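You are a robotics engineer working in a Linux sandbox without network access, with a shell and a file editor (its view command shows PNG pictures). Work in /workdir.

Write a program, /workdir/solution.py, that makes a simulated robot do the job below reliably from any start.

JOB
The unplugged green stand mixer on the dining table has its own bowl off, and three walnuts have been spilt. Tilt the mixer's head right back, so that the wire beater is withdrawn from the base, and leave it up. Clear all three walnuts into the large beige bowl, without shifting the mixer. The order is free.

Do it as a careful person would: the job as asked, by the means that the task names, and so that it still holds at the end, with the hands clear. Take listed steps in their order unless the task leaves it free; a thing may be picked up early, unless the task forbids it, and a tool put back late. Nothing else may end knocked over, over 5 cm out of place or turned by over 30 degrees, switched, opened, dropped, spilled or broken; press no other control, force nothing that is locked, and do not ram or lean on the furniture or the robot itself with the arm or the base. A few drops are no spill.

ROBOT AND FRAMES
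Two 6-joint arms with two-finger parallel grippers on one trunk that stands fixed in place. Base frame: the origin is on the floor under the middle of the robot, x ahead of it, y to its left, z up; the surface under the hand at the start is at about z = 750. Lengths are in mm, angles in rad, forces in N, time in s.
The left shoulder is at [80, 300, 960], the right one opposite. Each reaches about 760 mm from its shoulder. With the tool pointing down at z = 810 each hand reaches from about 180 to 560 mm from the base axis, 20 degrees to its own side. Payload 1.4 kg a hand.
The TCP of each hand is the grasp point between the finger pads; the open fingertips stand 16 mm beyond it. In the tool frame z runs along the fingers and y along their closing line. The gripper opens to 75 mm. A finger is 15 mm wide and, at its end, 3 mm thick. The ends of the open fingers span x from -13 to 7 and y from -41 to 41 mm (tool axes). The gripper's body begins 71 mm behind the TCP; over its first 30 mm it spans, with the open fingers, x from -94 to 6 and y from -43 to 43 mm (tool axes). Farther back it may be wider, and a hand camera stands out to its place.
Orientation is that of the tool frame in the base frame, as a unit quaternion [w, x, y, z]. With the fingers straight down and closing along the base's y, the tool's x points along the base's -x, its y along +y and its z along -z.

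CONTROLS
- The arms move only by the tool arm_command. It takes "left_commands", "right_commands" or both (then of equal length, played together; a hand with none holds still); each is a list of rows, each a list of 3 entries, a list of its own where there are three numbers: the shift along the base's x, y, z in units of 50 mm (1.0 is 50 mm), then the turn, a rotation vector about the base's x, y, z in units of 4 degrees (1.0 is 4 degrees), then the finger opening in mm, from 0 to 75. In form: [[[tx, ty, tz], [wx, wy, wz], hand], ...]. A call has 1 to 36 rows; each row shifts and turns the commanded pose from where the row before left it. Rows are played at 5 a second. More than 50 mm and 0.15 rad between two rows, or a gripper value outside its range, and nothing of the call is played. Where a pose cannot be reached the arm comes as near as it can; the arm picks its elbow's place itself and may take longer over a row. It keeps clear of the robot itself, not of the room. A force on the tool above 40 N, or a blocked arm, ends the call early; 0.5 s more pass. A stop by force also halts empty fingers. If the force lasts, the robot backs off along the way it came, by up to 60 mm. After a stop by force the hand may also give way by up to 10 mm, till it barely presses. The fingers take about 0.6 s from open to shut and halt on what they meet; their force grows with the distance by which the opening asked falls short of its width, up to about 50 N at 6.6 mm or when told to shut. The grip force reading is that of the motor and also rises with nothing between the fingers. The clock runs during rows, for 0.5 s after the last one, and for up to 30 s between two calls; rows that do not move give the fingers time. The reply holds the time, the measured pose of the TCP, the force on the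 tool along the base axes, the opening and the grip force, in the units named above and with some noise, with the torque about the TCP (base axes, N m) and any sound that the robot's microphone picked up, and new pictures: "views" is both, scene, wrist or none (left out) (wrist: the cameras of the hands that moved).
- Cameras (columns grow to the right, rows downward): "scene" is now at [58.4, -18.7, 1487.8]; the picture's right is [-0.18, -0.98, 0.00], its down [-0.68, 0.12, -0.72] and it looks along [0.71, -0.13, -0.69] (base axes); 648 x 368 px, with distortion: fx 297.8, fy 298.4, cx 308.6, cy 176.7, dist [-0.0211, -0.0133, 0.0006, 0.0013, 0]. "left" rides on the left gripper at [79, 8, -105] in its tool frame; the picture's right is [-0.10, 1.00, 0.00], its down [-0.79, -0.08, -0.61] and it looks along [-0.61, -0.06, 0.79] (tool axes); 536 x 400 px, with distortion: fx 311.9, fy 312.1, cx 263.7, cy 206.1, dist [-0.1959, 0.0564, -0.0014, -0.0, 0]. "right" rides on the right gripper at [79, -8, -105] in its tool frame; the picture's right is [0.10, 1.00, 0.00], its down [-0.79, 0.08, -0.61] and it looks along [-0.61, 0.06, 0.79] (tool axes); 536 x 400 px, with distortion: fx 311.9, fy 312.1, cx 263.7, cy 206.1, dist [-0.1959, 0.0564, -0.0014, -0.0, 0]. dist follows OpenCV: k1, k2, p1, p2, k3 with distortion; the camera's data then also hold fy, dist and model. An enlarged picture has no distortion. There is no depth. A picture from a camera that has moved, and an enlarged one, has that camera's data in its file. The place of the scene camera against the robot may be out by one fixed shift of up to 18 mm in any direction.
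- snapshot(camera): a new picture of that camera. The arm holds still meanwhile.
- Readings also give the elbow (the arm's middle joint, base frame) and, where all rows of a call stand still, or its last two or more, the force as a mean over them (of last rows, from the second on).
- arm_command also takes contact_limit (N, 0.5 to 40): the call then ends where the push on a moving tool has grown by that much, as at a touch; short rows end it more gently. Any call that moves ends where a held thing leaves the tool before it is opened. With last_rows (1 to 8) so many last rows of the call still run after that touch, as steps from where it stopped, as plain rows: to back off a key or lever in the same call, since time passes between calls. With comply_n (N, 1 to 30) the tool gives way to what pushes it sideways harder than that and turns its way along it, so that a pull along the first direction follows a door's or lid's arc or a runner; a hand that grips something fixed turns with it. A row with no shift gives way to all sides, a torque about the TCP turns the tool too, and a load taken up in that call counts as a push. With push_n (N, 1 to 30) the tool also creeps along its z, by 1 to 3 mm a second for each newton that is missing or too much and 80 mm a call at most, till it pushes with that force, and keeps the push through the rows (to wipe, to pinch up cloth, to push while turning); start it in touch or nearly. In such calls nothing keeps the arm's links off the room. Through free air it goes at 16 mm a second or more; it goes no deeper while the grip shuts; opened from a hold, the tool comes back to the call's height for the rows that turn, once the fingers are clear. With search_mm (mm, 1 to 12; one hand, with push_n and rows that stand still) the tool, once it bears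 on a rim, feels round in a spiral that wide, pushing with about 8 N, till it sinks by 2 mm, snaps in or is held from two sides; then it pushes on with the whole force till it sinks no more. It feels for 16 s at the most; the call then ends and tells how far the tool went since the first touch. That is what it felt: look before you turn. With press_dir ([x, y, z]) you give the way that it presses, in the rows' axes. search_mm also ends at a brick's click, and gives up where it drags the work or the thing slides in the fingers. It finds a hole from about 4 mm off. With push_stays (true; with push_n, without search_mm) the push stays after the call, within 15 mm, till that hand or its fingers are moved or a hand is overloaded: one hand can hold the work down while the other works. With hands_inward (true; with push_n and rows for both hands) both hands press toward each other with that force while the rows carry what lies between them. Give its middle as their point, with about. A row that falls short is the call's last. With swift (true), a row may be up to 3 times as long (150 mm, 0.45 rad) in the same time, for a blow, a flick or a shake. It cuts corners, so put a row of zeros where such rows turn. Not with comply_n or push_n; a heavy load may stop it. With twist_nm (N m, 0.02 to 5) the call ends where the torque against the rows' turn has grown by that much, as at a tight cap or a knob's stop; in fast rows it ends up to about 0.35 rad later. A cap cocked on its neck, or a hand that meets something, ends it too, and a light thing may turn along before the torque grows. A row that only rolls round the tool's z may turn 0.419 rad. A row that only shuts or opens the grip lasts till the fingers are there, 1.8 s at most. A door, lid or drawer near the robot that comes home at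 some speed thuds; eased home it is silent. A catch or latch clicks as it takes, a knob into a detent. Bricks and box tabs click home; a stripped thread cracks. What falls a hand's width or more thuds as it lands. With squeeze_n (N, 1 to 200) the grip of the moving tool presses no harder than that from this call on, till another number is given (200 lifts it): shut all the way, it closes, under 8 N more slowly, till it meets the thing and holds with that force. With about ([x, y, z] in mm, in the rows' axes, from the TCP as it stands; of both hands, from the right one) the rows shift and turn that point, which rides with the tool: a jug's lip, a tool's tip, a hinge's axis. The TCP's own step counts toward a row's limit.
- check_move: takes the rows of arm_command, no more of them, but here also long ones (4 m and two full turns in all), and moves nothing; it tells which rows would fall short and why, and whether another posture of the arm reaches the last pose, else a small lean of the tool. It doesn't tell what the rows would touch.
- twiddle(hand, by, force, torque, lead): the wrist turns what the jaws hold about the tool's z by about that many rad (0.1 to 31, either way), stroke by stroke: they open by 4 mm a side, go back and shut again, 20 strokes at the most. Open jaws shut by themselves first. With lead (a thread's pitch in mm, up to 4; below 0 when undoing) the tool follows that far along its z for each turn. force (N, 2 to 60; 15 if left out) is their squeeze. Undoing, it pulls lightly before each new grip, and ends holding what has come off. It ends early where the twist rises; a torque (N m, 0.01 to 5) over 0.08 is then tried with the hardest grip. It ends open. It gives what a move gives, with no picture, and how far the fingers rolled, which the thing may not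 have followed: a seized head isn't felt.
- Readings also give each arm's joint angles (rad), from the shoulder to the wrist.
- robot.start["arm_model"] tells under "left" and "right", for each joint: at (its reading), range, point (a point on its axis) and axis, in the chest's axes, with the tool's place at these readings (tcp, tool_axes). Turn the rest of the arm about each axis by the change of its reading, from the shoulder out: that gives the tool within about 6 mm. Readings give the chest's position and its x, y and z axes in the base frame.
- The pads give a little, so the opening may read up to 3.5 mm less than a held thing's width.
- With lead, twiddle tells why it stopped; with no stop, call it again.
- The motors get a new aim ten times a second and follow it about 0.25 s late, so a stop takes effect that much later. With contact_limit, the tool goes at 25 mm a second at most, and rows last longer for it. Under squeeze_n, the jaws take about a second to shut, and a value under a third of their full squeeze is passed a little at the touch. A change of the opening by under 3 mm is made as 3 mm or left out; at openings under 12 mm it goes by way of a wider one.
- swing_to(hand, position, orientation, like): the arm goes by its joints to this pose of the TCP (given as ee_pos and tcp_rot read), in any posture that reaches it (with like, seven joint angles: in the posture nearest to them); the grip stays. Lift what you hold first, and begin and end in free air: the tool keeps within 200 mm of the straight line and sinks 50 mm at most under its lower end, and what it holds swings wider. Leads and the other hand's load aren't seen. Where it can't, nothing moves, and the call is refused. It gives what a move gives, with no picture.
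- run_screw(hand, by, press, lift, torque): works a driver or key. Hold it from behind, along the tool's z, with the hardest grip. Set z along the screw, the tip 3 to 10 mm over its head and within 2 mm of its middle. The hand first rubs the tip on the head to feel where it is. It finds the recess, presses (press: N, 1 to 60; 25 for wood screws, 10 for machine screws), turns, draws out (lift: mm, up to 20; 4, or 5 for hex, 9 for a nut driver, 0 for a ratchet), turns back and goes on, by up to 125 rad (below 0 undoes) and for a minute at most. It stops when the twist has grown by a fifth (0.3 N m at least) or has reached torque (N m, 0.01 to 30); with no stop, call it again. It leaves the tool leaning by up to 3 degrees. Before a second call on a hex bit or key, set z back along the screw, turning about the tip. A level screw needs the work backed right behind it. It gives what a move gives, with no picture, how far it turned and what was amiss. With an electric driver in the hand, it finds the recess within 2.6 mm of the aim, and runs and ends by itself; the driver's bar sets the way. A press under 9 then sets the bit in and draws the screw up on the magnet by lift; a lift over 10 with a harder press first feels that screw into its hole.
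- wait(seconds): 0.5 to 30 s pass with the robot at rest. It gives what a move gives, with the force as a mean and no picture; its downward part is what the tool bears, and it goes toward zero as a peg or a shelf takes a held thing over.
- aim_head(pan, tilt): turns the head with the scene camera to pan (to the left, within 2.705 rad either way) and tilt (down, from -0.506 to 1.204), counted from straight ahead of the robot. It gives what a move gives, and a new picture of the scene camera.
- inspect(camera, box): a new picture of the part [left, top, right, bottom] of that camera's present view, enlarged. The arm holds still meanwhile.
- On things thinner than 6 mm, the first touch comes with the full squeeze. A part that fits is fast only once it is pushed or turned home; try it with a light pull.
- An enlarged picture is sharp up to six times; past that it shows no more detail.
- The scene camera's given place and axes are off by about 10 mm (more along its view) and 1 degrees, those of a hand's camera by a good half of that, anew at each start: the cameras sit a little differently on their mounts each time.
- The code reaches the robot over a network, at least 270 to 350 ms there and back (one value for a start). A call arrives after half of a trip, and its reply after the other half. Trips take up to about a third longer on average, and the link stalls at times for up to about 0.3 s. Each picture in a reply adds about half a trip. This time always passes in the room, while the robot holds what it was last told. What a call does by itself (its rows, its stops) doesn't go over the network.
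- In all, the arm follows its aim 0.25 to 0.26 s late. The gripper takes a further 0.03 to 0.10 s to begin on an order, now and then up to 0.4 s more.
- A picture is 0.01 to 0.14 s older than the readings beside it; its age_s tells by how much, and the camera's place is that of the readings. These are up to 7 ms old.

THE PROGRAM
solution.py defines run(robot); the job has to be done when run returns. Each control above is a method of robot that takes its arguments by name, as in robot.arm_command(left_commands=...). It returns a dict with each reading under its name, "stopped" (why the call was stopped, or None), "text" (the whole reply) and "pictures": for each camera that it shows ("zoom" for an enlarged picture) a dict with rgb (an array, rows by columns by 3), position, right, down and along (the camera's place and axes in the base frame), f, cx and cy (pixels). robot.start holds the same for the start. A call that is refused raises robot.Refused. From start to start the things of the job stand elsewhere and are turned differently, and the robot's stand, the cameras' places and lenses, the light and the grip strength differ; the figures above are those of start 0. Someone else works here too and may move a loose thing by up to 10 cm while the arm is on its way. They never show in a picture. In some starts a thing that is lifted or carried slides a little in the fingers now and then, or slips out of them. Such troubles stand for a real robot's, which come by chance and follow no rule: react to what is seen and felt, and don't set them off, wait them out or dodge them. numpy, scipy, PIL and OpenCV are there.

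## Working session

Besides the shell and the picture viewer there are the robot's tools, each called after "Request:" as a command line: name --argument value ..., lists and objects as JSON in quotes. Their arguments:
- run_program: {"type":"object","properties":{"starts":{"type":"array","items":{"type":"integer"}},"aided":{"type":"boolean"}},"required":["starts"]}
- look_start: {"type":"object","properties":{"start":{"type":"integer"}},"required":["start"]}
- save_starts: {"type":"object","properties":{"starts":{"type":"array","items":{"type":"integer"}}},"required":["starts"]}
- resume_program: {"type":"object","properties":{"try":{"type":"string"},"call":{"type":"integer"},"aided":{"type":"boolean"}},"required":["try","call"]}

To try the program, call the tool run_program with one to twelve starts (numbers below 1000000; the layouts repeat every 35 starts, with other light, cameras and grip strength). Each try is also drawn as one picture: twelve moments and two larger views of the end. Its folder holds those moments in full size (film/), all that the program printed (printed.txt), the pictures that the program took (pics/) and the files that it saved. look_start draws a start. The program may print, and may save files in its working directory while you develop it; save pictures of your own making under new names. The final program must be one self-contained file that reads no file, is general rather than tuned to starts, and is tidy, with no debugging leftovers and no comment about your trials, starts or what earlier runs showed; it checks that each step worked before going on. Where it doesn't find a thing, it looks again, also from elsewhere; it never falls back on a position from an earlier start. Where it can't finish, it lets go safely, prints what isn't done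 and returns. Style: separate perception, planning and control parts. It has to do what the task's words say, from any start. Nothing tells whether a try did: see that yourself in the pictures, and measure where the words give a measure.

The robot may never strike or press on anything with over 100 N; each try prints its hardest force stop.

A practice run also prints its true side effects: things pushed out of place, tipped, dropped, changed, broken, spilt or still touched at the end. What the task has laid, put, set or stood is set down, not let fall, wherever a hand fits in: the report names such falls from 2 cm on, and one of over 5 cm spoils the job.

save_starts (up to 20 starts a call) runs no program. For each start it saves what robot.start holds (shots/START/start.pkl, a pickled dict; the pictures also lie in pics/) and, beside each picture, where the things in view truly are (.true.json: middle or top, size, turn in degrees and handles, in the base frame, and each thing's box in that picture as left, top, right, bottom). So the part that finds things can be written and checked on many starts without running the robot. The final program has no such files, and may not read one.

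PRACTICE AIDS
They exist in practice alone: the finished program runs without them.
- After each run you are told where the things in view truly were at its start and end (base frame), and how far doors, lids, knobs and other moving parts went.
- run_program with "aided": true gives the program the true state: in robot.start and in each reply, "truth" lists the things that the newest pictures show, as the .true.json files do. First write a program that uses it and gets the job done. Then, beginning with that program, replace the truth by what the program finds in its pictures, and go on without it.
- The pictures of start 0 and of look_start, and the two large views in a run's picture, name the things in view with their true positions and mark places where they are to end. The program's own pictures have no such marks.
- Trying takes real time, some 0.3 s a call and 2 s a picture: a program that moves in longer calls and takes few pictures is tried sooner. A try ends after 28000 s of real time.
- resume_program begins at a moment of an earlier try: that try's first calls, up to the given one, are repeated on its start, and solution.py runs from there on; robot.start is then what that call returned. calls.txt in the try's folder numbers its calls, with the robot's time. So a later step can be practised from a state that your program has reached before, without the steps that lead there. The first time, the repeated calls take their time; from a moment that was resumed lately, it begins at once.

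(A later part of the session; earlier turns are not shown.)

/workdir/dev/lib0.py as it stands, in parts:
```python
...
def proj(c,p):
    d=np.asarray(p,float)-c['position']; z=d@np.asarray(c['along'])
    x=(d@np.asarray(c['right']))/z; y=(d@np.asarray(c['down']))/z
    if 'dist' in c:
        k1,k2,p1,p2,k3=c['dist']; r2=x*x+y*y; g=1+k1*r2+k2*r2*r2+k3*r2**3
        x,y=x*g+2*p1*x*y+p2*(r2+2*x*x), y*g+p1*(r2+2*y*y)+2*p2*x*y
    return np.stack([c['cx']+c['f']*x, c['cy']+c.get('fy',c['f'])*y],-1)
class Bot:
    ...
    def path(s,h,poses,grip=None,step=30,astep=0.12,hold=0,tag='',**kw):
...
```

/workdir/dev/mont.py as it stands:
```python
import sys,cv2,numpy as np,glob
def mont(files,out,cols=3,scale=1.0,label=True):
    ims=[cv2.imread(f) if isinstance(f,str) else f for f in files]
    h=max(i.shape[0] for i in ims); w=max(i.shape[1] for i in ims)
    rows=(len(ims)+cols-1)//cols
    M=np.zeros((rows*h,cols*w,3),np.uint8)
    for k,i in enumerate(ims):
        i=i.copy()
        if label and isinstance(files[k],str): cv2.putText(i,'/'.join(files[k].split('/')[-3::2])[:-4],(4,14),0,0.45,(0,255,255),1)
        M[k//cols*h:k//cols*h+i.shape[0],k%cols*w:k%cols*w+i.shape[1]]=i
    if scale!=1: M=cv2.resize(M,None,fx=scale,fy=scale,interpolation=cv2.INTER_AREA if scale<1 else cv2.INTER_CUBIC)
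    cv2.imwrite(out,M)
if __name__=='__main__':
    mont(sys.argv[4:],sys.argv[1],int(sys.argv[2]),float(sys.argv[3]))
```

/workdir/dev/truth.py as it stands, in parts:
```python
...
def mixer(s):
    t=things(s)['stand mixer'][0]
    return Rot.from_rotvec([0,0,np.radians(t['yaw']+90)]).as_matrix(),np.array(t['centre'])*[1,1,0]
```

```bash
cd /workdir; mkdir -p src; cat > src/p0_geometry.py <<'E'
"""Tilt back the head of a stand mixer and clear three walnuts into a bowl.

The file has four parts: geometry and the shapes of things, perception, planning, and control.
Lengths are in mm, forces in N and angles in rad, unless a name says degrees.
A pose is a 4 x 4 matrix in the robot's base frame.
"""
from dataclasses import dataclass, field, replace
from itertools import product

import cv2
import numpy as np
from scipy.spatial import ConvexHull
from scipy.spatial.transform import Rotation

# ======================================================================================
# Geometry and the shapes of things
# ======================================================================================

X, Y, Z = np.eye(3)
DEG = np.pi / 180


def vec(*values):
    return np.array(values, float)


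def norm(v):
    return np.linalg.norm(v, axis=-1)


def unit(v):
    return v / np.maximum(norm(v), 1e-9)[..., None]


def turn(rotation_vector):
    return Rotation.from_rotvec(rotation_vector).as_matrix()


def turn_between(start, end):
    """The rotation vector, in base axes, that takes one pose's axes to another's."""
    return Rotation.from_matrix(end[:3, :3] @ start[:3, :3].T).as_rotvec()


def pose_of(position, axes=np.eye(3)):
    """One pose, or a stack of them."""
    position, axes = np.asarray(position, float), np.asarray(axes, float)
    pose = np.zeros(np.broadcast_shapes(position.shape[:-1], axes.shape[:-2]) + (4, 4))
    pose[..., :3, :3], pose[..., :3, 3], pose[..., 3, 3] = axes, position, 1
    return pose


def apply(pose, points):
    return np.asarray(points) @ pose[:3, :3].T + pose[:3, 3]


def inverse(pose):
    return pose_of(-pose[:3, :3].T @ pose[:3, 3], pose[:3, :3].T)


def shifted(pose, shift):
    return pose_of(pose[..., :3, 3] + shift, pose[..., :3, :3])


def nudge(step, centre):
    """The motion that turns by step[3:6] about a centre and then shifts by step[:3]."""
    axes = turn(step[3:6])
    return pose_of(centre - axes @ centre + step[:3], axes)


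def along(starts, ends, spacing):
    """Evenly spaced points on line segments, and the segment that each lies on."""
    counts = np.maximum(1, np.round(norm(ends - starts) / spacing).astype(int))
    index = np.repeat(np.arange(len(starts)), counts)
    share = (np.arange(len(index)) - (np.cumsum(counts) - counts)[index] + 0.5) / counts[index]
    return starts[index] + share[:, None] * (ends - starts)[index], index


def circle(centre, radius, count=48):
    angle = np.linspace(0, 2 * np.pi, count, endpoint=False)
    return np.asarray(centre) + radius * np.stack([np.cos(angle), np.sin(angle), 0 * angle], 1)


class Shape:
    """A part of a thing. `contrast` tells how it stands out: dark, light, warm or any."""

    def __init__(self, contrast=None, spacing=8.0):
        self.contrast, self.spacing = contrast, spacing

    def hides(self, eye, points):
        return np.zeros(len(points), bool)


class Block(Shape):
    """A convex solid, given by its corners."""

    def __init__(self, corners, **look):
        super().__init__(**look)
        hull = ConvexHull(corners)
        self.corners, self.faces = np.asarray(corners, float), hull.equations
        self.planes = np.unique(hull.equations.round(4), axis=0)
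        self.edges = np.array([(face, other, *np.delete(hull.simplices[face], k))
                               for face, others in enumerate(hull.neighbors)
                               for k, other in enumerate(others) if face < other])

    def distance(self, points):
        return (points @ self.planes[:, :3].T + self.planes[:, 3]).max(-1)

    def outline(self, eye):
        """Points on the outline as seen from the eye, and the outward direction at each."""
        facing = self.faces[:, :3] @ eye + self.faces[:, 3] > 0
        edges = self.edges[facing[self.edges[:, 0]] != facing[self.edges[:, 1]]]
        starts, ends = self.corners[edges[:, 2]], self.corners[edges[:, 3]]
        outward = unit(np.cross(ends - starts, starts - eye))
        outward *= np.sign(((starts - self.corners.mean(0)) * outward).sum(1))[:, None]
        points, index = along(starts, ends, self.spacing)
        return points, outward[index]

    def hides(self, eye, points):
        height = self.planes[:, :3] @ eye + self.planes[:, 3] - 1.0
        rate = (points - eye) @ self.planes[:, :3].T
        crossing = -height / np.where(rate == 0, 1e-9, rate)
        enters = np.where(rate < 0, crossing, 0).max(1)
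        leaves = np.where(rate >= 0, crossing, 1).min(1)
        return enters < np.minimum(leaves, 1)


class Wire(Shape):
    """A round rod bent along a chain of points."""

    def __init__(self, chain, radius, **look):
        super().__init__(**look)
        chain = np.asarray(chain, float)
        self.starts, self.ends, self.radius = chain[:-1], chain[1:], radius

    def distance(self, points):
        run = self.ends - self.starts
        offset = points[..., None, :] - self.starts
        share = np.clip((offset * run).sum(-1) / (run * run).sum(-1), 0, 1)
        return norm(offset - share[..., None] * run).min(-1) - self.radius

    def outline(self, eye):
        middle, index = along(self.starts, self.ends, self.spacing)
        side = unit(np.cross((self.ends - self.starts)[index], middle - eye))
        outward = np.vstack([side, -side])
        return np.vstack([middle, middle]) + self.radius * outward, outward


class Ball(Shape):
    """A sphere about the origin."""

    def __init__(self, radius, **look):
        super().__init__(**look)
        self.radius = radius

    def distance(self, points):
        return norm(points) - self.radius

    def outline(self, eye):
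        sight = unit(eye)
        across = unit(np.cross(sight, np.eye(3)[np.argmin(abs(sight))]))
        ring = circle(0, 1, 36) @ np.stack([across, np.cross(sight, across), sight])
        sine = min(self.radius / norm(eye), 0.9)
        outward = ring * np.sqrt(1 - sine ** 2) + sight * sine
        return self.radius * outward, outward

    def hides(self, eye, points):
        sight = points - eye
        share = np.clip(-(sight @ eye) / (sight * sight).sum(1), 0, 1)
        return norm(eye + share[:, None] * sight) < self.radius + 1


def slab(*layers, **look):
    """A block from level outlines: (height, front, back, half width, corner cut)."""
    return Block([(u, side * v, z) for z, front, back, half, cut in layers for side in (1, -1)
                  for u, v in ((front, half - cut), (front + cut, half),
                               (back - cut, half), (back, half - cut))], **look)


def mirrored(half):
    """A chain of points followed by its mirror image across y = 0."""
    return [*half, *[(u, -v, z) for u, v, z in reversed(half) if v]]

E
cat > src/p2_vision.py <<'E'

# ======================================================================================
# Perception
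# ======================================================================================


class View:
    """A picture with the model and the pose of the camera that took it."""

    def __init__(self, picture, correction=np.eye(4)):
        self.rgb = np.asarray(picture["rgb"])
        axes = np.stack([picture[name] for name in ("right", "down", "along")], 1)
        self.read_pose = pose_of(picture["position"], Rotation.from_matrix(axes).as_matrix())
        self.pose = correction @ self.read_pose
        self.focal = vec(picture["f"], picture.get("fy", picture["f"]))
        self.centre = vec(picture["cx"], picture["cy"])
        self.distortion = np.asarray(picture.get("dist", np.zeros(5)), float)
        self.size = vec(self.rgb.shape[1], self.rgb.shape[0])
        self.tones = np.log(cv2.GaussianBlur(self.rgb.astype(np.float32), (0, 0), 0.8) + 20)

    @property
    def eye(self):
        return self.pose[:3, 3]

    def project(self, points):
        """The pixels of points; those behind or far beside the camera land far outside."""
        local = (np.asarray(points) - self.eye) @ self.pose[:3, :3]
        depth = np.maximum(local[..., 2], 1e-3)
        x, y = local[..., 0] / depth, local[..., 1] / depth
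        k1, k2, p1, p2, k3 = self.distortion
        r2 = np.minimum(x * x + y * y, 2.5)
        gain = 1 + r2 * (k1 + r2 * (k2 + r2 * k3))
        bent = np.stack([x * gain + 2 * p1 * x * y + p2 * (r2 + 2 * x * x),
                         y * gain + p1 * (r2 + 2 * y * y) + 2 * p2 * x * y], -1)
        return self.centre + self.focal * np.clip(bent, -30, 30)

    def rays(self, pixels):
        flat = (np.asarray(pixels, float) - self.centre) / self.focal
        straight = cv2.undistortPoints(flat.reshape(-1, 1, 2), np.eye(3), self.distortion)
        local = np.c_[straight.reshape(-1, 2), np.ones(len(straight))]
        return unit(local @ self.pose[:3, :3].T).reshape(flat.shape[:-1] + (3,))

    def at_height(self, pixels, height):
        rays = self.rays(pixels)
        return self.eye + rays * ((height - self.eye[2]) / np.minimum(rays[..., 2:], -1e-3))

    def shows(self, pixels, border=3):
        return ((pixels >= border) & (pixels <= self.size - 1 - border)).all(-1)

    def sample(self, pixels, image=None):
        image = self.tones if image is None else image
        grid = np.asarray(pixels, np.float32).reshape(len(pixels), -1, 2)
        found = cv2.remap(image, grid, None, cv2.INTER_LINEAR, borderMode=cv2.BORDER_REPLICATE)
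        return found.reshape(np.shape(pixels)[:-1] + image.shape[2:])


def behind_balls(eye, points, balls):
    """Which points are hidden from the eye by balls, given as rows of x, y, z, radius."""
    if balls is None or not len(points):
        return np.zeros(len(points), bool)
    balls = balls[norm(balls[:, :3] - eye) > balls[:, 3] + 15]
    sight, offset = unit(points - eye), balls[:, :3] - eye
    reach = sight @ offset.T
    miss = (offset * offset).sum(1) - reach ** 2
    return ((miss < balls[:, 3] ** 2) & (reach > 0) & (reach < norm(points - eye)[:, None])).any(1)


class Outline:
    """The visible outline of posed shapes in a view, as points with outward normals."""

    def __init__(self, view, parts, screens=None):
        self.view, pieces = view, []
        for index, (shape, pose) in enumerate(parts):
            if shape.contrast is None:
                continue
            local, outward = shape.outline(apply(inverse(pose), view.eye))
            points = apply(pose, local)
            pixels = view.project(points)
            seen = view.shows(pixels) & ~behind_balls(view.eye, points, screens)
            for other, (cover, cover_pose) in enumerate(parts):
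                if other != index:
                    back = inverse(cover_pose)
                    seen &= ~cover.hides(apply(back, view.eye), apply(back, points))
            runs = view.project(points + np.cross(outward @ pose[:3, :3].T, unit(points - view.eye)))
            normals = unit((pixels - runs)[:, ::-1] * (-1, 1))
            pieces.append((np.full(seen.sum(), index), local[seen], pixels[seen], normals[seen]))
        self.part, self.local, self.pixels, self.normals = map(np.concatenate, zip(*pieces))
        self.contrast = np.array([parts[index][0].contrast for index in self.part])

    def placed(self, parts):
        """The pixels of the same points when the parts have other poses."""
        poses = np.array([pose for _, pose in parts])[self.part]
        return self.view.project(np.einsum("nij,nj->ni", poses[:, :3, :3], self.local) + poses[:, :3, 3])

    def strength(self, step):
        """How well steps of tone from inside to outside suit each point's kind of contrast."""
        brighter = step.mean(-1)
        colder = step[..., 2] - step[..., 0]
        coloured = norm(step - brighter[..., None])
        kind = self.contrast.reshape((-1,) + (1,) * (brighter.ndim - 1))
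        return np.select([kind == "dark", kind == "light", kind == "warm"],
                         [np.maximum(brighter + coloured, 0), np.maximum(-brighter, 0),
                          np.where(colder > 0, 2 * colder + 0.3 * abs(brighter), 0)],
                         abs(brighter) + 2 * coloured)

    def best_shift(self, reach, stride):
        """The shift in the picture under which most of the outline lies on edges, and that share."""
        steps = np.arange(-reach, reach + 1, stride)
        shifts = np.array(list(product(steps, steps)))
        spots = self.pixels[:, None] + shifts
        gap = (0.75 * stride + 1) * self.normals[:, None]
        strength = self.strength(self.view.sample(spots + gap) - self.view.sample(spots - gap))
        score = (np.minimum(strength / 0.4, 1) * self.view.shows(spots, 0)).mean(0)
        return shifts[score.argmax()], score.max()

    def edges(self, reach):
        """For each point: how far out the nearest good edge lies, in pixels, and how clear it is."""
        steps = np.arange(-reach - 2, reach + 3)
        line = self.pixels[:, None] + steps[:, None] * self.normals[:, None]
        side = (self.normals[:, ::-1] * (-1.5, 1.5))[:, None]
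        tones = sum(self.view.sample(line + k * side) for k in (-1, 0, 1)) / 3
        strength = self.strength(tones[:, 2:] - tones[:, :-2])
        before, here, after = strength[:, :-2], strength[:, 1:-1], strength[:, 2:]
        merit = np.sqrt(here) * (here >= before) * (here >= after) * np.exp(-0.7 * (steps[2:-2] / reach) ** 2)
        best = (np.arange(len(merit)), merit.argmax(1))
        bend = np.minimum(before[best] - 2 * here[best] + after[best], -1e-6)
        offset = steps[2:-2][best[1]] + np.clip(0.5 * (before[best] - after[best]) / bend, -0.5, 0.5)
        return offset, np.clip(here[best] / 0.08 - 0.25, 0, 1) * (merit[best] > 0)


def fit_outline(views, build, start, spread, reaches, screens=None, prior=None):
    """Adjust parameters until the outline of the parts build(parameters) lies on the views' edges.

    `spread` tells how far each parameter may be from `prior`, and `reaches` how many pixels each
    round searches. Returns the parameters and the share of the outline that found an edge.
    """
    values, spread = np.array(start, float), np.asarray(spread, float)
    prior = values.copy() if prior is None else prior
    support = 0.0
    for reach in reaches:
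        parts = build(values)
        outlines = [o for o in (Outline(view, parts, screens) for view in views) if len(o.part)]
        if sum(len(o.part) for o in outlines) < 12:
            return values, 0.0
        offset, clear = map(np.concatenate, zip(*[o.edges(reach) for o in outlines]))
        moved = [build(values + 1e-3 * step) for step in np.diag(spread)]
        slope = np.stack([np.concatenate([((o.placed(m) - o.pixels) * o.normals).sum(1) for o in outlines])
                          for m in moved], 1) * 1e3
        change = np.zeros(len(values))
        for tolerance in np.geomspace(reach, max(0.8, reach / 5), 6):
            weight = 0.3 * clear / (1 + ((offset - slope @ change) / tolerance) ** 2) ** 2 / tolerance ** 2
            change = np.linalg.solve(slope.T @ (weight[:, None] * slope) + np.eye(len(values)),
                                     slope.T @ (weight * offset) + (prior - values) / spread)
        values += change * spread
        support = float(np.mean((clear > 0.3) & (abs(offset - slope @ change) < 1.8)))
    return values, support

E
cat > dev/geomfit.py <<'E'
import sys; sys.path.insert(0,'dev')
exec(open('src/p0_geometry.py').read()); exec(open('src/p2_vision.py').read())
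import pickle, truth
from mont import mont
np.set_printoptions(suppress=True,linewidth=200,precision=1)
G=dict(b0l=172,b0w=120,b1z=776,b1l=175,b1w=123,b2l=167,b2w=115,bc=21,
 h0z=978,h0f=-135,h0b=145,h0w=58,h1z=1015,h1b=172,h2z=1061,h2f=-139,h2w=61,h2b=175,h3z=1098,h3f=-94,h3b=173,h3w=56,hc=11,
 lv=35,lc=7,hr=5.5,dr=52,dz=790,tz=822,lw=51,lz=851,uw=55,uz=901,tw=45,tz2=915,wr=3.5,cf=58,cb=158,cw=58,R=16.5,wz=0.5)
try: G.update(pickle.load(open('dev/G.pkl','rb')))
except Exception: pass
def shapes(g):
    g=type('g',(),g)
    I=np.eye(4)
    P=[slab((750,-g.b0l,g.b0l,g.b0w,g.bc),(g.b1z,-g.b1l,g.b1l,g.b1w,g.bc),(785,-g.b2l,g.b2l,g.b2w,g.bc),contrast='dark'),
     slab((g.h0z,g.h0f,g.h0b,g.h0w,g.hc),(g.h1z,(g.h0f+g.h2f)/2,g.h1b,(g.h0w+g.h2w)/2,g.hc),(g.h2z,g.h2f,g.h2b,g.h2w,g.hc),(g.h3z,g.h3f,g.h3b,g.h3w,g.hc),contrast='any'),
     Wire(mirrored([(-143,g.lv,1038),(-166+g.lc,g.lv,1038),(-166,g.lv-g.lc,1038)]),g.hr,contrast='dark',spacing=4),
     Block(np.vstack([circle((-70,0,g.dz),g.dr,32),circle((-70,0,785),g.dr,32)]),contrast='light'),
     Wire(mirrored([(-70,3,g.tz2),(-70,g.tw,g.tz2),(-70,g.uw,g.uz),(-70,g.lw,g.lz),(-70,0,g.tz)]),g.wr,contrast='light'),
     slab((785,g.cf,g.cb,g.cw,8),(974,g.cf,g.cb,g.cw,8),contrast='dark')]
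    return [(p,I) for p in P]+[(Ball(g.R,contrast='warm'),pose_of(c)) for c in((-130,70,800.5+g.wz),(-130,-70,800.5+g.wz),(-110,0,805.5+g.wz))]
def draw(v,parts):
    im=cv2.resize(v.rgb[:,:,::-1],None,fx=1.5,fy=1.5,interpolation=cv2.INTER_CUBIC); o=Outline(v,parts); off,cl=o.edges(3)
    for p,n,f,c in zip(o.pixels,o.normals,off,cl):
        cv2.circle(im,tuple(int(a) for a in((p+.5)*1.5-.5)*4),5,(0,255,0) if c>.3 and abs(f)<1.2 else (0,0,255),-1,shift=2)
    return im
if __name__=='__main__':
  runs=[]
  for s in [0,1,2,6,9,18,28,29,64,47,45,49]:
    log=pickle.load(open(f'runs/007_start{s}/log.pkl','rb')); M,C=truth.mixer(s); T=pose_of(C,M)
    vs=[View(p['zoom'],inverse(T)) for tag,_,r,p in log if tag in('all','base','head')]
    runs.append([s,vs,np.zeros(6)])
  sp=vec(15,15,15,.02,.02,.02); base=shapes(G)
  bld=lambda P,vs: (lambda x:[(p,nudge(x,vs[0].eye)@t) for p,t in P])
  for r in runs:
    v=r[1][0]; sh,sc=Outline(v,base).best_shift(24,3); r[2][3:]=v.pose[:3,:3]@vec(-sh[1],sh[0],0)/v.focal[0]
    r[2],sup=fit_outline(r[1],bld(base,r[1]),r[2],sp,[10,8,6,4,3],prior=np.zeros(6)); print(r[0],sh,round(sc,2),r[2]*[1,1,1,57,57,57],round(sup,2))
  from scipy.spatial import cKDTree
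  keys=list(G)
  for it,reach in enumerate([6,5,4,3,3]):
    P0=shapes(G); Ps=[shapes({**G,k:G[k]+.2}) for k in keys]; A=[];B=[];W=[]
    for i,(s,vs,x) in enumerate(runs):
      N=nudge(x,vs[0].eye); eye=apply(inverse(N),vs[0].eye)
      def dense(p,t):
        sp0=p.spacing; p.spacing=1.; l,n=p.outline(apply(inverse(t),eye)); p.spacing=sp0; return apply(t,l),n
      D=[[dense(p,t) for p,t in P] for P in Ps]; trees=[[cKDTree(unit(d[0]-eye)) for d in dd] for dd in D]
      for v in vs:
        parts=bld(P0,vs)(x); o=Outline(v,parts); off,cl=o.edges(reach); J=np.zeros((len(off),len(keys)+6*len(runs)))
        for k in range(6): J[:,len(keys)+6*i+k]=((o.placed(bld(P0,vs)(x+1e-3*sp*np.eye(6)[k]))-o.pixels)*o.normals).sum(1)*1e3
        for j,(p,t) in enumerate(P0):
          m=o.part==j
          if not m.any(): continue
          pts=apply(t,o.local[m]); ray=unit(pts-eye)
          for k in range(len(keys)):
            _,ix=trees[k][j].query(ray); q,n=D[k][j][0][ix],D[k][j][1][ix]
            J[m,k]=np.clip(((q-pts)*n).sum(1)/.2,-2,2)*v.focal[0]/((apply(N,pts)-v.eye)@v.pose[:3,2])
        A.append(J);B.append(off);W.append(cl)
    A=np.vstack(A);B=np.concatenate(B);W=np.concatenate(W); d=np.zeros(A.shape[1])
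    pr=np.r_[np.full(len(keys),1/3**2),np.ones(6*len(runs))]; x0=np.r_[np.zeros(len(keys)),np.concatenate([-r[2]/sp for r in runs])]
    for tol in(3,2,1.2,1,1):
        w=.1*W/(1+((B-A@d)/tol)**2)**2; d=np.linalg.solve(A.T@(w[:,None]*A)+np.diag(pr),A.T@(w*B)+pr*x0)
    for k,dd in zip(keys,d): G[k]+=dd
    for i,r in enumerate(runs): r[2]=r[2]+d[len(keys)+6*i:][:6]*sp
    print(np.median(abs(B-A@d)),{k:round(float(v),1) for k,v in G.items()} if it==4 else '')
  pickle.dump(G,open('dev/G.pkl','wb')); pickle.dump({r[0]:r[2] for r in runs},open('dev/camcorr.pkl','wb'))
  for r in runs: print(r[0],r[2]*[1,1,1,57,57,57])
  P=shapes(G); mont([draw(v,bld(P,r[1])(r[2])) for r in runs if r[0] in(29,47,45) for v in r[1][1:]],'/tmp/m.png',2,0.8)
E
time python3 dev/geomfit.py
```

```text
0 [ 9 -9] 0.47 [17.4 -4.8 -5.1 -0.1 -0.4 -1. ] 0.36
1 [ 9 -9] 0.43 [-1.   6.2 -3.  -0.5 -1.2 -1.4] 0.34
2 [  3 -12] 0.44 [20.8  8.5  6.4 -1.8 -0.1  0.4] 0.4
6 [ -6 -15] 0.41 [14.9 -0.5  2.6 -0.6 -1.1 -0.6] 0.25
9 [-9 -3] 0.4 [-1.7 -5.  -1.3  0.6 -1.   0.4] 0.3
18 [  6 -15] 0.4 [  8.9 -14.1  17.8   0.3  -0.1  -0.5] 0.3
28 [21  9] 0.48 [ 3.8 -5.1 -0.6 -1.   1.1 -1. ] 0.4
29 [6 3] 0.41 [ -4.8   8.9 -27.8   0.2  -0.9  -1.3] 0.37
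64 [9 9] 0.41 [ -0.6  -0.8 -11.8  -0.4  -0.2  -0.9] 0.35
47 [ -3 -12] 0.39 [  2.4 -22.8  -6.3   0.2  -1.3   0.4] 0.23
45 [ 12 -12] 0.48 [14.6  8.8 10.3 -1.5 -0.6 -1. ] 0.4
49 [  0 -15] 0.44 [16.2  3.8  1.6 -0.6 -0.8  0.1] 0.35
1.9136339564948468 
1.94614397422339 
2.0332672204013575 
1.9819409042953682 
1.8852380652150622 {'b0l': 183.3, 'b0w': 127.8, 'b1z': 776.8, 'b1l': 175.4, 'b1w': 132.8, 'b2l': 168.9, 'b2w': 113.2, 'bc': 23.6, 'h0z': 973.5, 'h0f': -134.5, 'h0b': 141.6, 'h0w': 60.5, 'h1z': 1013.2, 'h1b': 170.8, 'h2z': 1054.1, 'h2f': -138.4, 'h2w': 61.0, 'h2b': 176.8, 'h3z': 1096.9, 'h3f': -95.6, 'h3b': 171.2, 'h3w': 52.6, 'hc': 9.1, 'lv': 35.4, 'lc': 6.6, 'hr': 9.5, 'dr': 50.5, 'dz': 789.2, 'tz': 815.9, 'lw': 52.6, 'lz': 850.4, 'uw': 53.6, 'uz': 900.7, 'tw': 45.0, 'tz2': 912.2, 'wr': 5.2, 'cf': 58.0, 'cb': 157.6, 'cw': 60.1, 'R': 17.5, 'wz': -2.0}
0 [10.1 -4.2 -3.5 -0.4 -0.4 -0.7]
1 [ 6.6  3.3  3.3 -0.3 -0.3 -1.4]
2 [13.5  8.9  8.9 -1.3 -0.2  0.2]
6 [ 6.  -3.3 -0.3 -0.6 -1.2 -0.2]
9 [ 0.3  4.6 -6.7 -0.2 -0.7  0.3]
18 [-0.5  0.1 10.8 -0.9 -0.3 -0.3]
28 [ 0.5 -6.5 -2.  -0.4  0.8 -1.2]
29 [-2.4  5.1 -6.2 -0.8 -0.2 -0.5]
64 [-4.  -2.8  0.7 -0.9  0.1 -0.5]
47 [ 5.3 -7.8 -6.  -0.5 -1.  -0.1]
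45 [13.   4.6 14.9 -0.9 -0.2 -0.9]
49 [18.7  3.6 10.8 -1.   0.   0.5]
real	0m11.644s
user	0m12.059s
sys	0m0.311s
```

View /tmp/m.png

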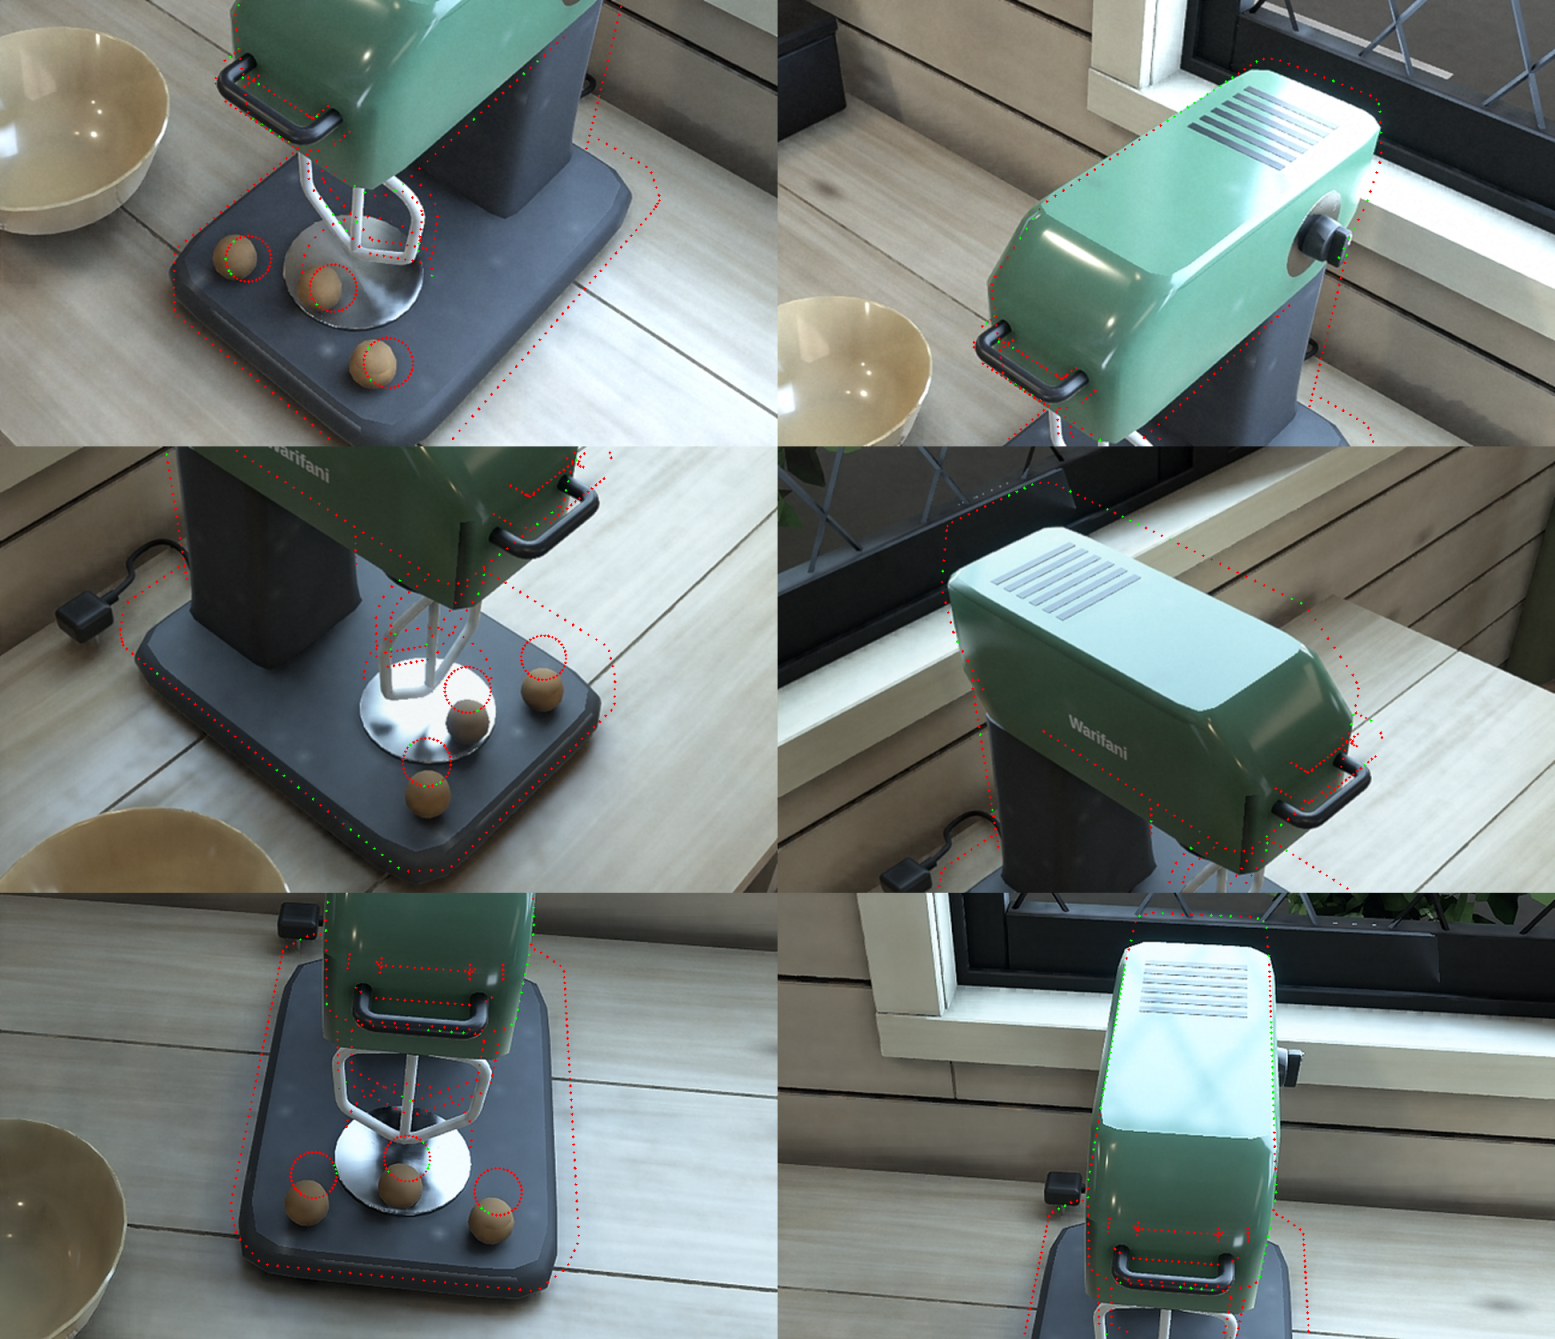

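```bash
cd /workdir; sed -i 's/normals = unit((pixels - runs)\[:, ::-1\] \* (-1, 1))/normals = unit((pixels - runs)[:, ::-1] * (1, -1))/' src/p2_vision.py; rm dev/G.pkl; python3 dev/geomfit.py >/dev/null;  python3 dev/geomfit.py
```

```text
0 [ 3 12] 0.81 [  3.9  -5.8 -25.5  -0.    0.1  -0.2] 0.87
1 [ 3 12] 0.75 [  6.7   8.5 -24.1   0.1   0.4  -1.4] 0.86
2 [0 6] 0.9 [-2.7 -0.5 -8.4 -0.6 -0.1  0.6] 0.88
6 [-3  0] 0.81 [ 4.7 13.  -4.9 -0.1 -0.7 -1.1] 0.8
9 [-6 18] 0.82 [ -1.6   0.6 -15.1   1.2  -0.1   0.1] 0.82
18 [ 6 12] 0.75 [ 11.6  -3.3 -24.3  -0.1   0.4  -1. ] 0.82
28 [15 12] 0.85 [-12.8 -16.6   5.8  -0.6   0.9   0. ] 0.89
29 [0 9] 0.89 [ -2.6   3.  -10.3   0.3   0.7  -1. ] 0.82
64 [ 0 15] 0.89 [ -6.9  -4.2 -10.9  -0.1   0.4  -0.6] 0.81
47 [0 9] 0.8 [  6.3 -11.8 -21.8   0.4  -0.2  -0.1] 0.8
45 [6 3] 0.88 [-10.3   1.2  -3.3  -0.4  -0.6  -0.9] 0.88
49 [-6  6] 0.8 [ 12.3   0.8 -23.2  -0.2   0.1   0.6] 0.85
0.45790462573007096 
0.4510808180666697 
0.44649946540886887 
0.4406478150054989 
0.43998474354700795 {'b0l': 172.2, 'b0w': 118.9, 'b1z': 779.1, 'b1l': 170.2, 'b1w': 123.5, 'b2l': 166.6, 'b2w': 110.4, 'bc': 25.5, 'h0z': 984.5, 'h0f': -135.8, 'h0b': 140.0, 'h0w': 60.7, 'h1z': 1019.9, 'h1b': 168.7, 'h2z': 1062.8, 'h2f': -141.3, 'h2w': 58.6, 'h2b': 177.2, 'h3z': 1094.8, 'h3f': -91.9, 'h3b': 172.7, 'h3w': 61.7, 'hc': 14.1, 'lv': 34.7, 'lc': 6.9, 'hr': 3.7, 'dr': 54.8, 'dz': 792.3, 'tz': 822.3, 'lw': 49.5, 'lz': 850.0, 'uw': 54.2, 'uz': 902.2, 'tw': 41.1, 'tz2': 918.8, 'wr': 4.8, 'cf': 51.9, 'cb': 153.8, 'cw': 53.0, 'R': 17.0, 'wz': 2.5}
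0 [  4.   -5.8 -25.3  -0.    0.2  -0.2]
1 [  6.5   8.1 -24.1   0.1   0.4  -1.3]
2 [-2.7 -0.5 -8.3 -0.6 -0.1  0.6]
6 [ 4.4 12.3 -4.6 -0.1 -0.7 -1. ]
9 [ -1.6   0.5 -14.8   1.2  -0.1   0.1]
18 [ 11.5  -3.5 -24.1  -0.1   0.4  -1. ]
28 [-12.8 -16.4   5.9  -0.6   0.9   0. ]
29 [ -2.5   3.  -10.    0.3   0.7  -1. ]
64 [ -6.9  -4.  -10.9  -0.1   0.4  -0.6]
47 [  6.3 -11.8 -21.4   0.5  -0.1  -0.1]
45 [-10.2   1.   -3.2  -0.4  -0.6  -0.8]
49 [ 12.4   0.9 -23.1  -0.2   0.1   0.6]
```

View /tmp/m.png

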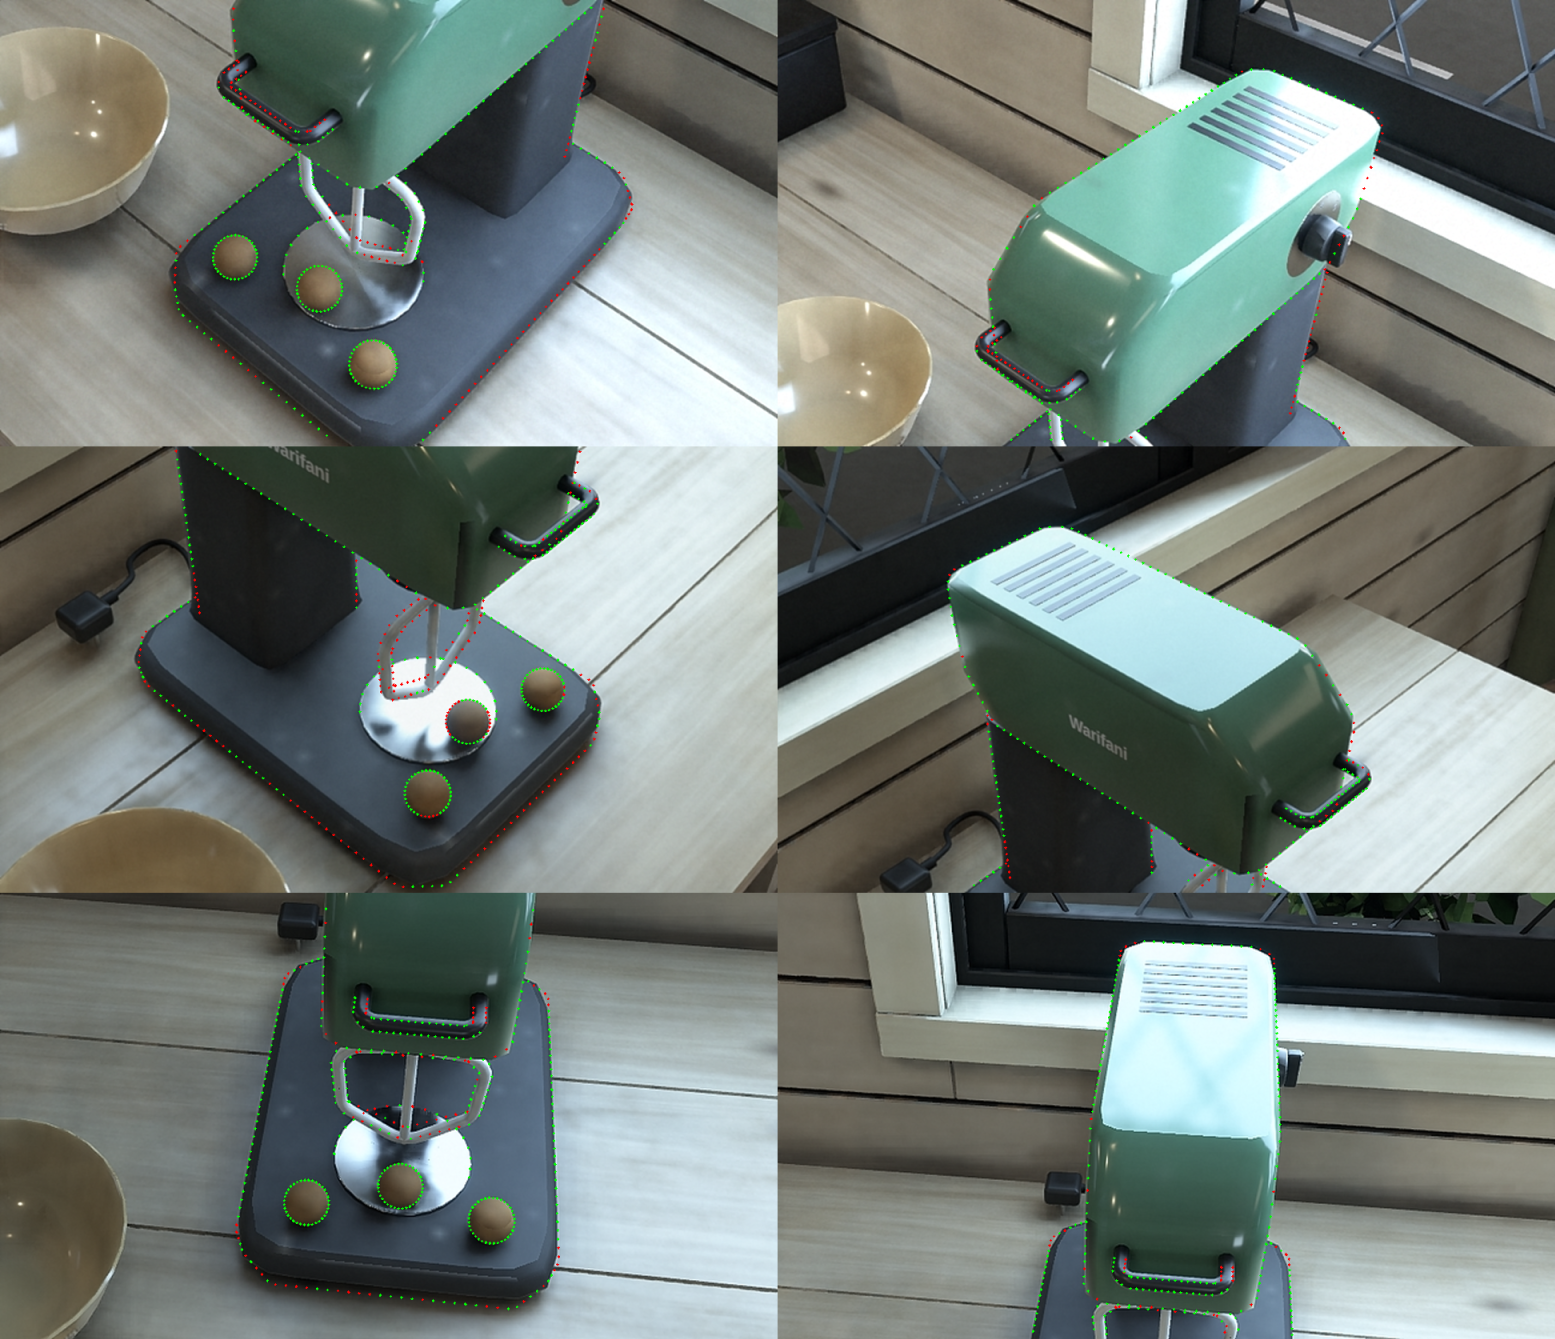

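```bash
cd /workdir; python3 - <<'E'
import re
s=open('src/p2_vision.py').read()
s=s.replace('''        return np.select([kind == "dark", kind == "light", kind == "warm"],
                         [np.maximum(brighter + coloured, 0), np.maximum(-brighter, 0),
                          np.where(colder > 0, 2 * colder + 0.3 * abs(brighter), 0)],
                         abs(brighter) + 2 * coloured)''','''        greener = step[..., 1] - (step[..., 0] + step[..., 2]) / 2
        return np.maximum(0, np.select(
            [kind == "dark", kind == "light", kind == "warm", kind == "on green"],
            [brighter + coloured, -brighter, 2 * colder + 0.3 * abs(brighter) * (colder > 0),
             3 * greener + 0.2 * brighter],
            abs(brighter) + 2 * coloured))''')
open('src/p2_vision.py','w').write(s)
s=open('dev/geomfit.py').read()
s=s.replace("(750,-g.b0l,g.b0l,g.b0w,g.bc)","(759,-g.b0l,g.b0l,g.b0w,g.bc)").replace("g.hr,contrast='dark'","6,contrast='on green'").replace("Ball(g.R,","Ball(17,").replace("800.5+g.wz","799").replace("805.5+g.wz","804.5").replace("(-70,0,g.dz)","(-70,0,790.5)")
s=s.replace("  sp=vec(15,15","""  log=pickle.load(open('runs/005_start0/log.pkl','rb')); M,C=truth.mixer(0); T=pose_of(C,M)
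  pics=[p for _,_,r,p in log if p]
  runs.append(['h1',[View(pics[0]['right'],inverse(T))],np.zeros(6)]); runs.append(['h2',[View(pics[1]['right'],inverse(T)),View(pics[2]['zoom'],inverse(T))],np.zeros(6)])
  sp=vec(15,15""").replace("if r[0] in(29,47,45) for v in r[1][1:]]","if r[0] in(47,'h1','h2') for v in r[1][-2:]]").replace("  for r in runs: print(r[0],r[2]*[1,1,1,57,57,57])\n","")
open('dev/geomfit.py','w').write(s)
E
rm dev/G.pkl; python3 dev/geomfit.py >/dev/null;  python3 dev/geomfit.py
```

```text
0 [3 9] 0.83 [  6.2  -6.4 -25.6  -0.    0.1  -0.2] 0.88
1 [ 0 12] 0.82 [  8.6   7.1 -23.3   0.2   0.4  -1.3] 0.9
2 [0 3] 0.91 [-1.5 -1.3 -7.1 -0.5 -0.1  0.7] 0.9
6 [0 0] 0.78 [ 7.4 12.4 -4.  -0.2 -0.5 -1. ] 0.79
9 [-6 18] 0.78 [  2.    1.  -13.    1.1   0.1   0. ] 0.8
18 [6 9] 0.72 [ 13.8  -3.6 -24.   -0.2   0.4  -1. ] 0.82
28 [15 12] 0.84 [-12.  -17.3   7.3  -0.7   0.9   0.1] 0.88
29 [0 6] 0.88 [ 1.4  0.9 -9.8  0.5  0.8 -0.8] 0.85
64 [ 0 15] 0.88 [ -5.1  -6.4 -12.2   0.1   0.3  -0.4] 0.83
47 [0 6] 0.78 [  9.6 -11.4 -20.4   0.3   0.   -0.1] 0.78
45 [6 0] 0.88 [-9.2  0.5 -2.2 -0.3 -0.6 -0.8] 0.89
49 [-6  3] 0.84 [ 15.2   0.1 -22.9  -0.2   0.1   0.7] 0.86
h1 [-12   3] 0.69 [13.1 -7.3 -7.2  1.2  1.4 -0.6] 0.81
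h2 [-6  0] 0.57 [ 2.3 -8.2 -9.1  0.7  0.1  0.5] 0.6
0.507437839953635 
0.49246075186283145 
0.48349385368704356 
0.4791307922754505 
0.47498901682279154 {'b0l': 170.8, 'b0w': 124.8, 'b1z': 775.2, 'b1l': 169.5, 'b1w': 123.8, 'b2l': 164.1, 'b2w': 110.5, 'bc': 23.5, 'h0z': 983.1, 'h0f': -137.4, 'h0b': 140.9, 'h0w': 61.6, 'h1z': 1022.3, 'h1b': 172.1, 'h2z': 1060.9, 'h2f': -142.9, 'h2w': 58.3, 'h2b': 177.7, 'h3z': 1092.8, 'h3f': -92.8, 'h3b': 172.7, 'h3w': 61.7, 'hc': 14.6, 'lv': 33.9, 'lc': 7.0, 'hr': 9.7, 'dr': 54.2, 'dz': 794.2, 'tz': 819.5, 'lw': 49.9, 'lz': 847.4, 'uw': 54.2, 'uz': 902.0, 'tw': 37.5, 'tz2': 916.4, 'wr': 4.8, 'cf': 52.6, 'cb': 153.9, 'cw': 53.2, 'R': 20.7, 'wz': 4.7}
```

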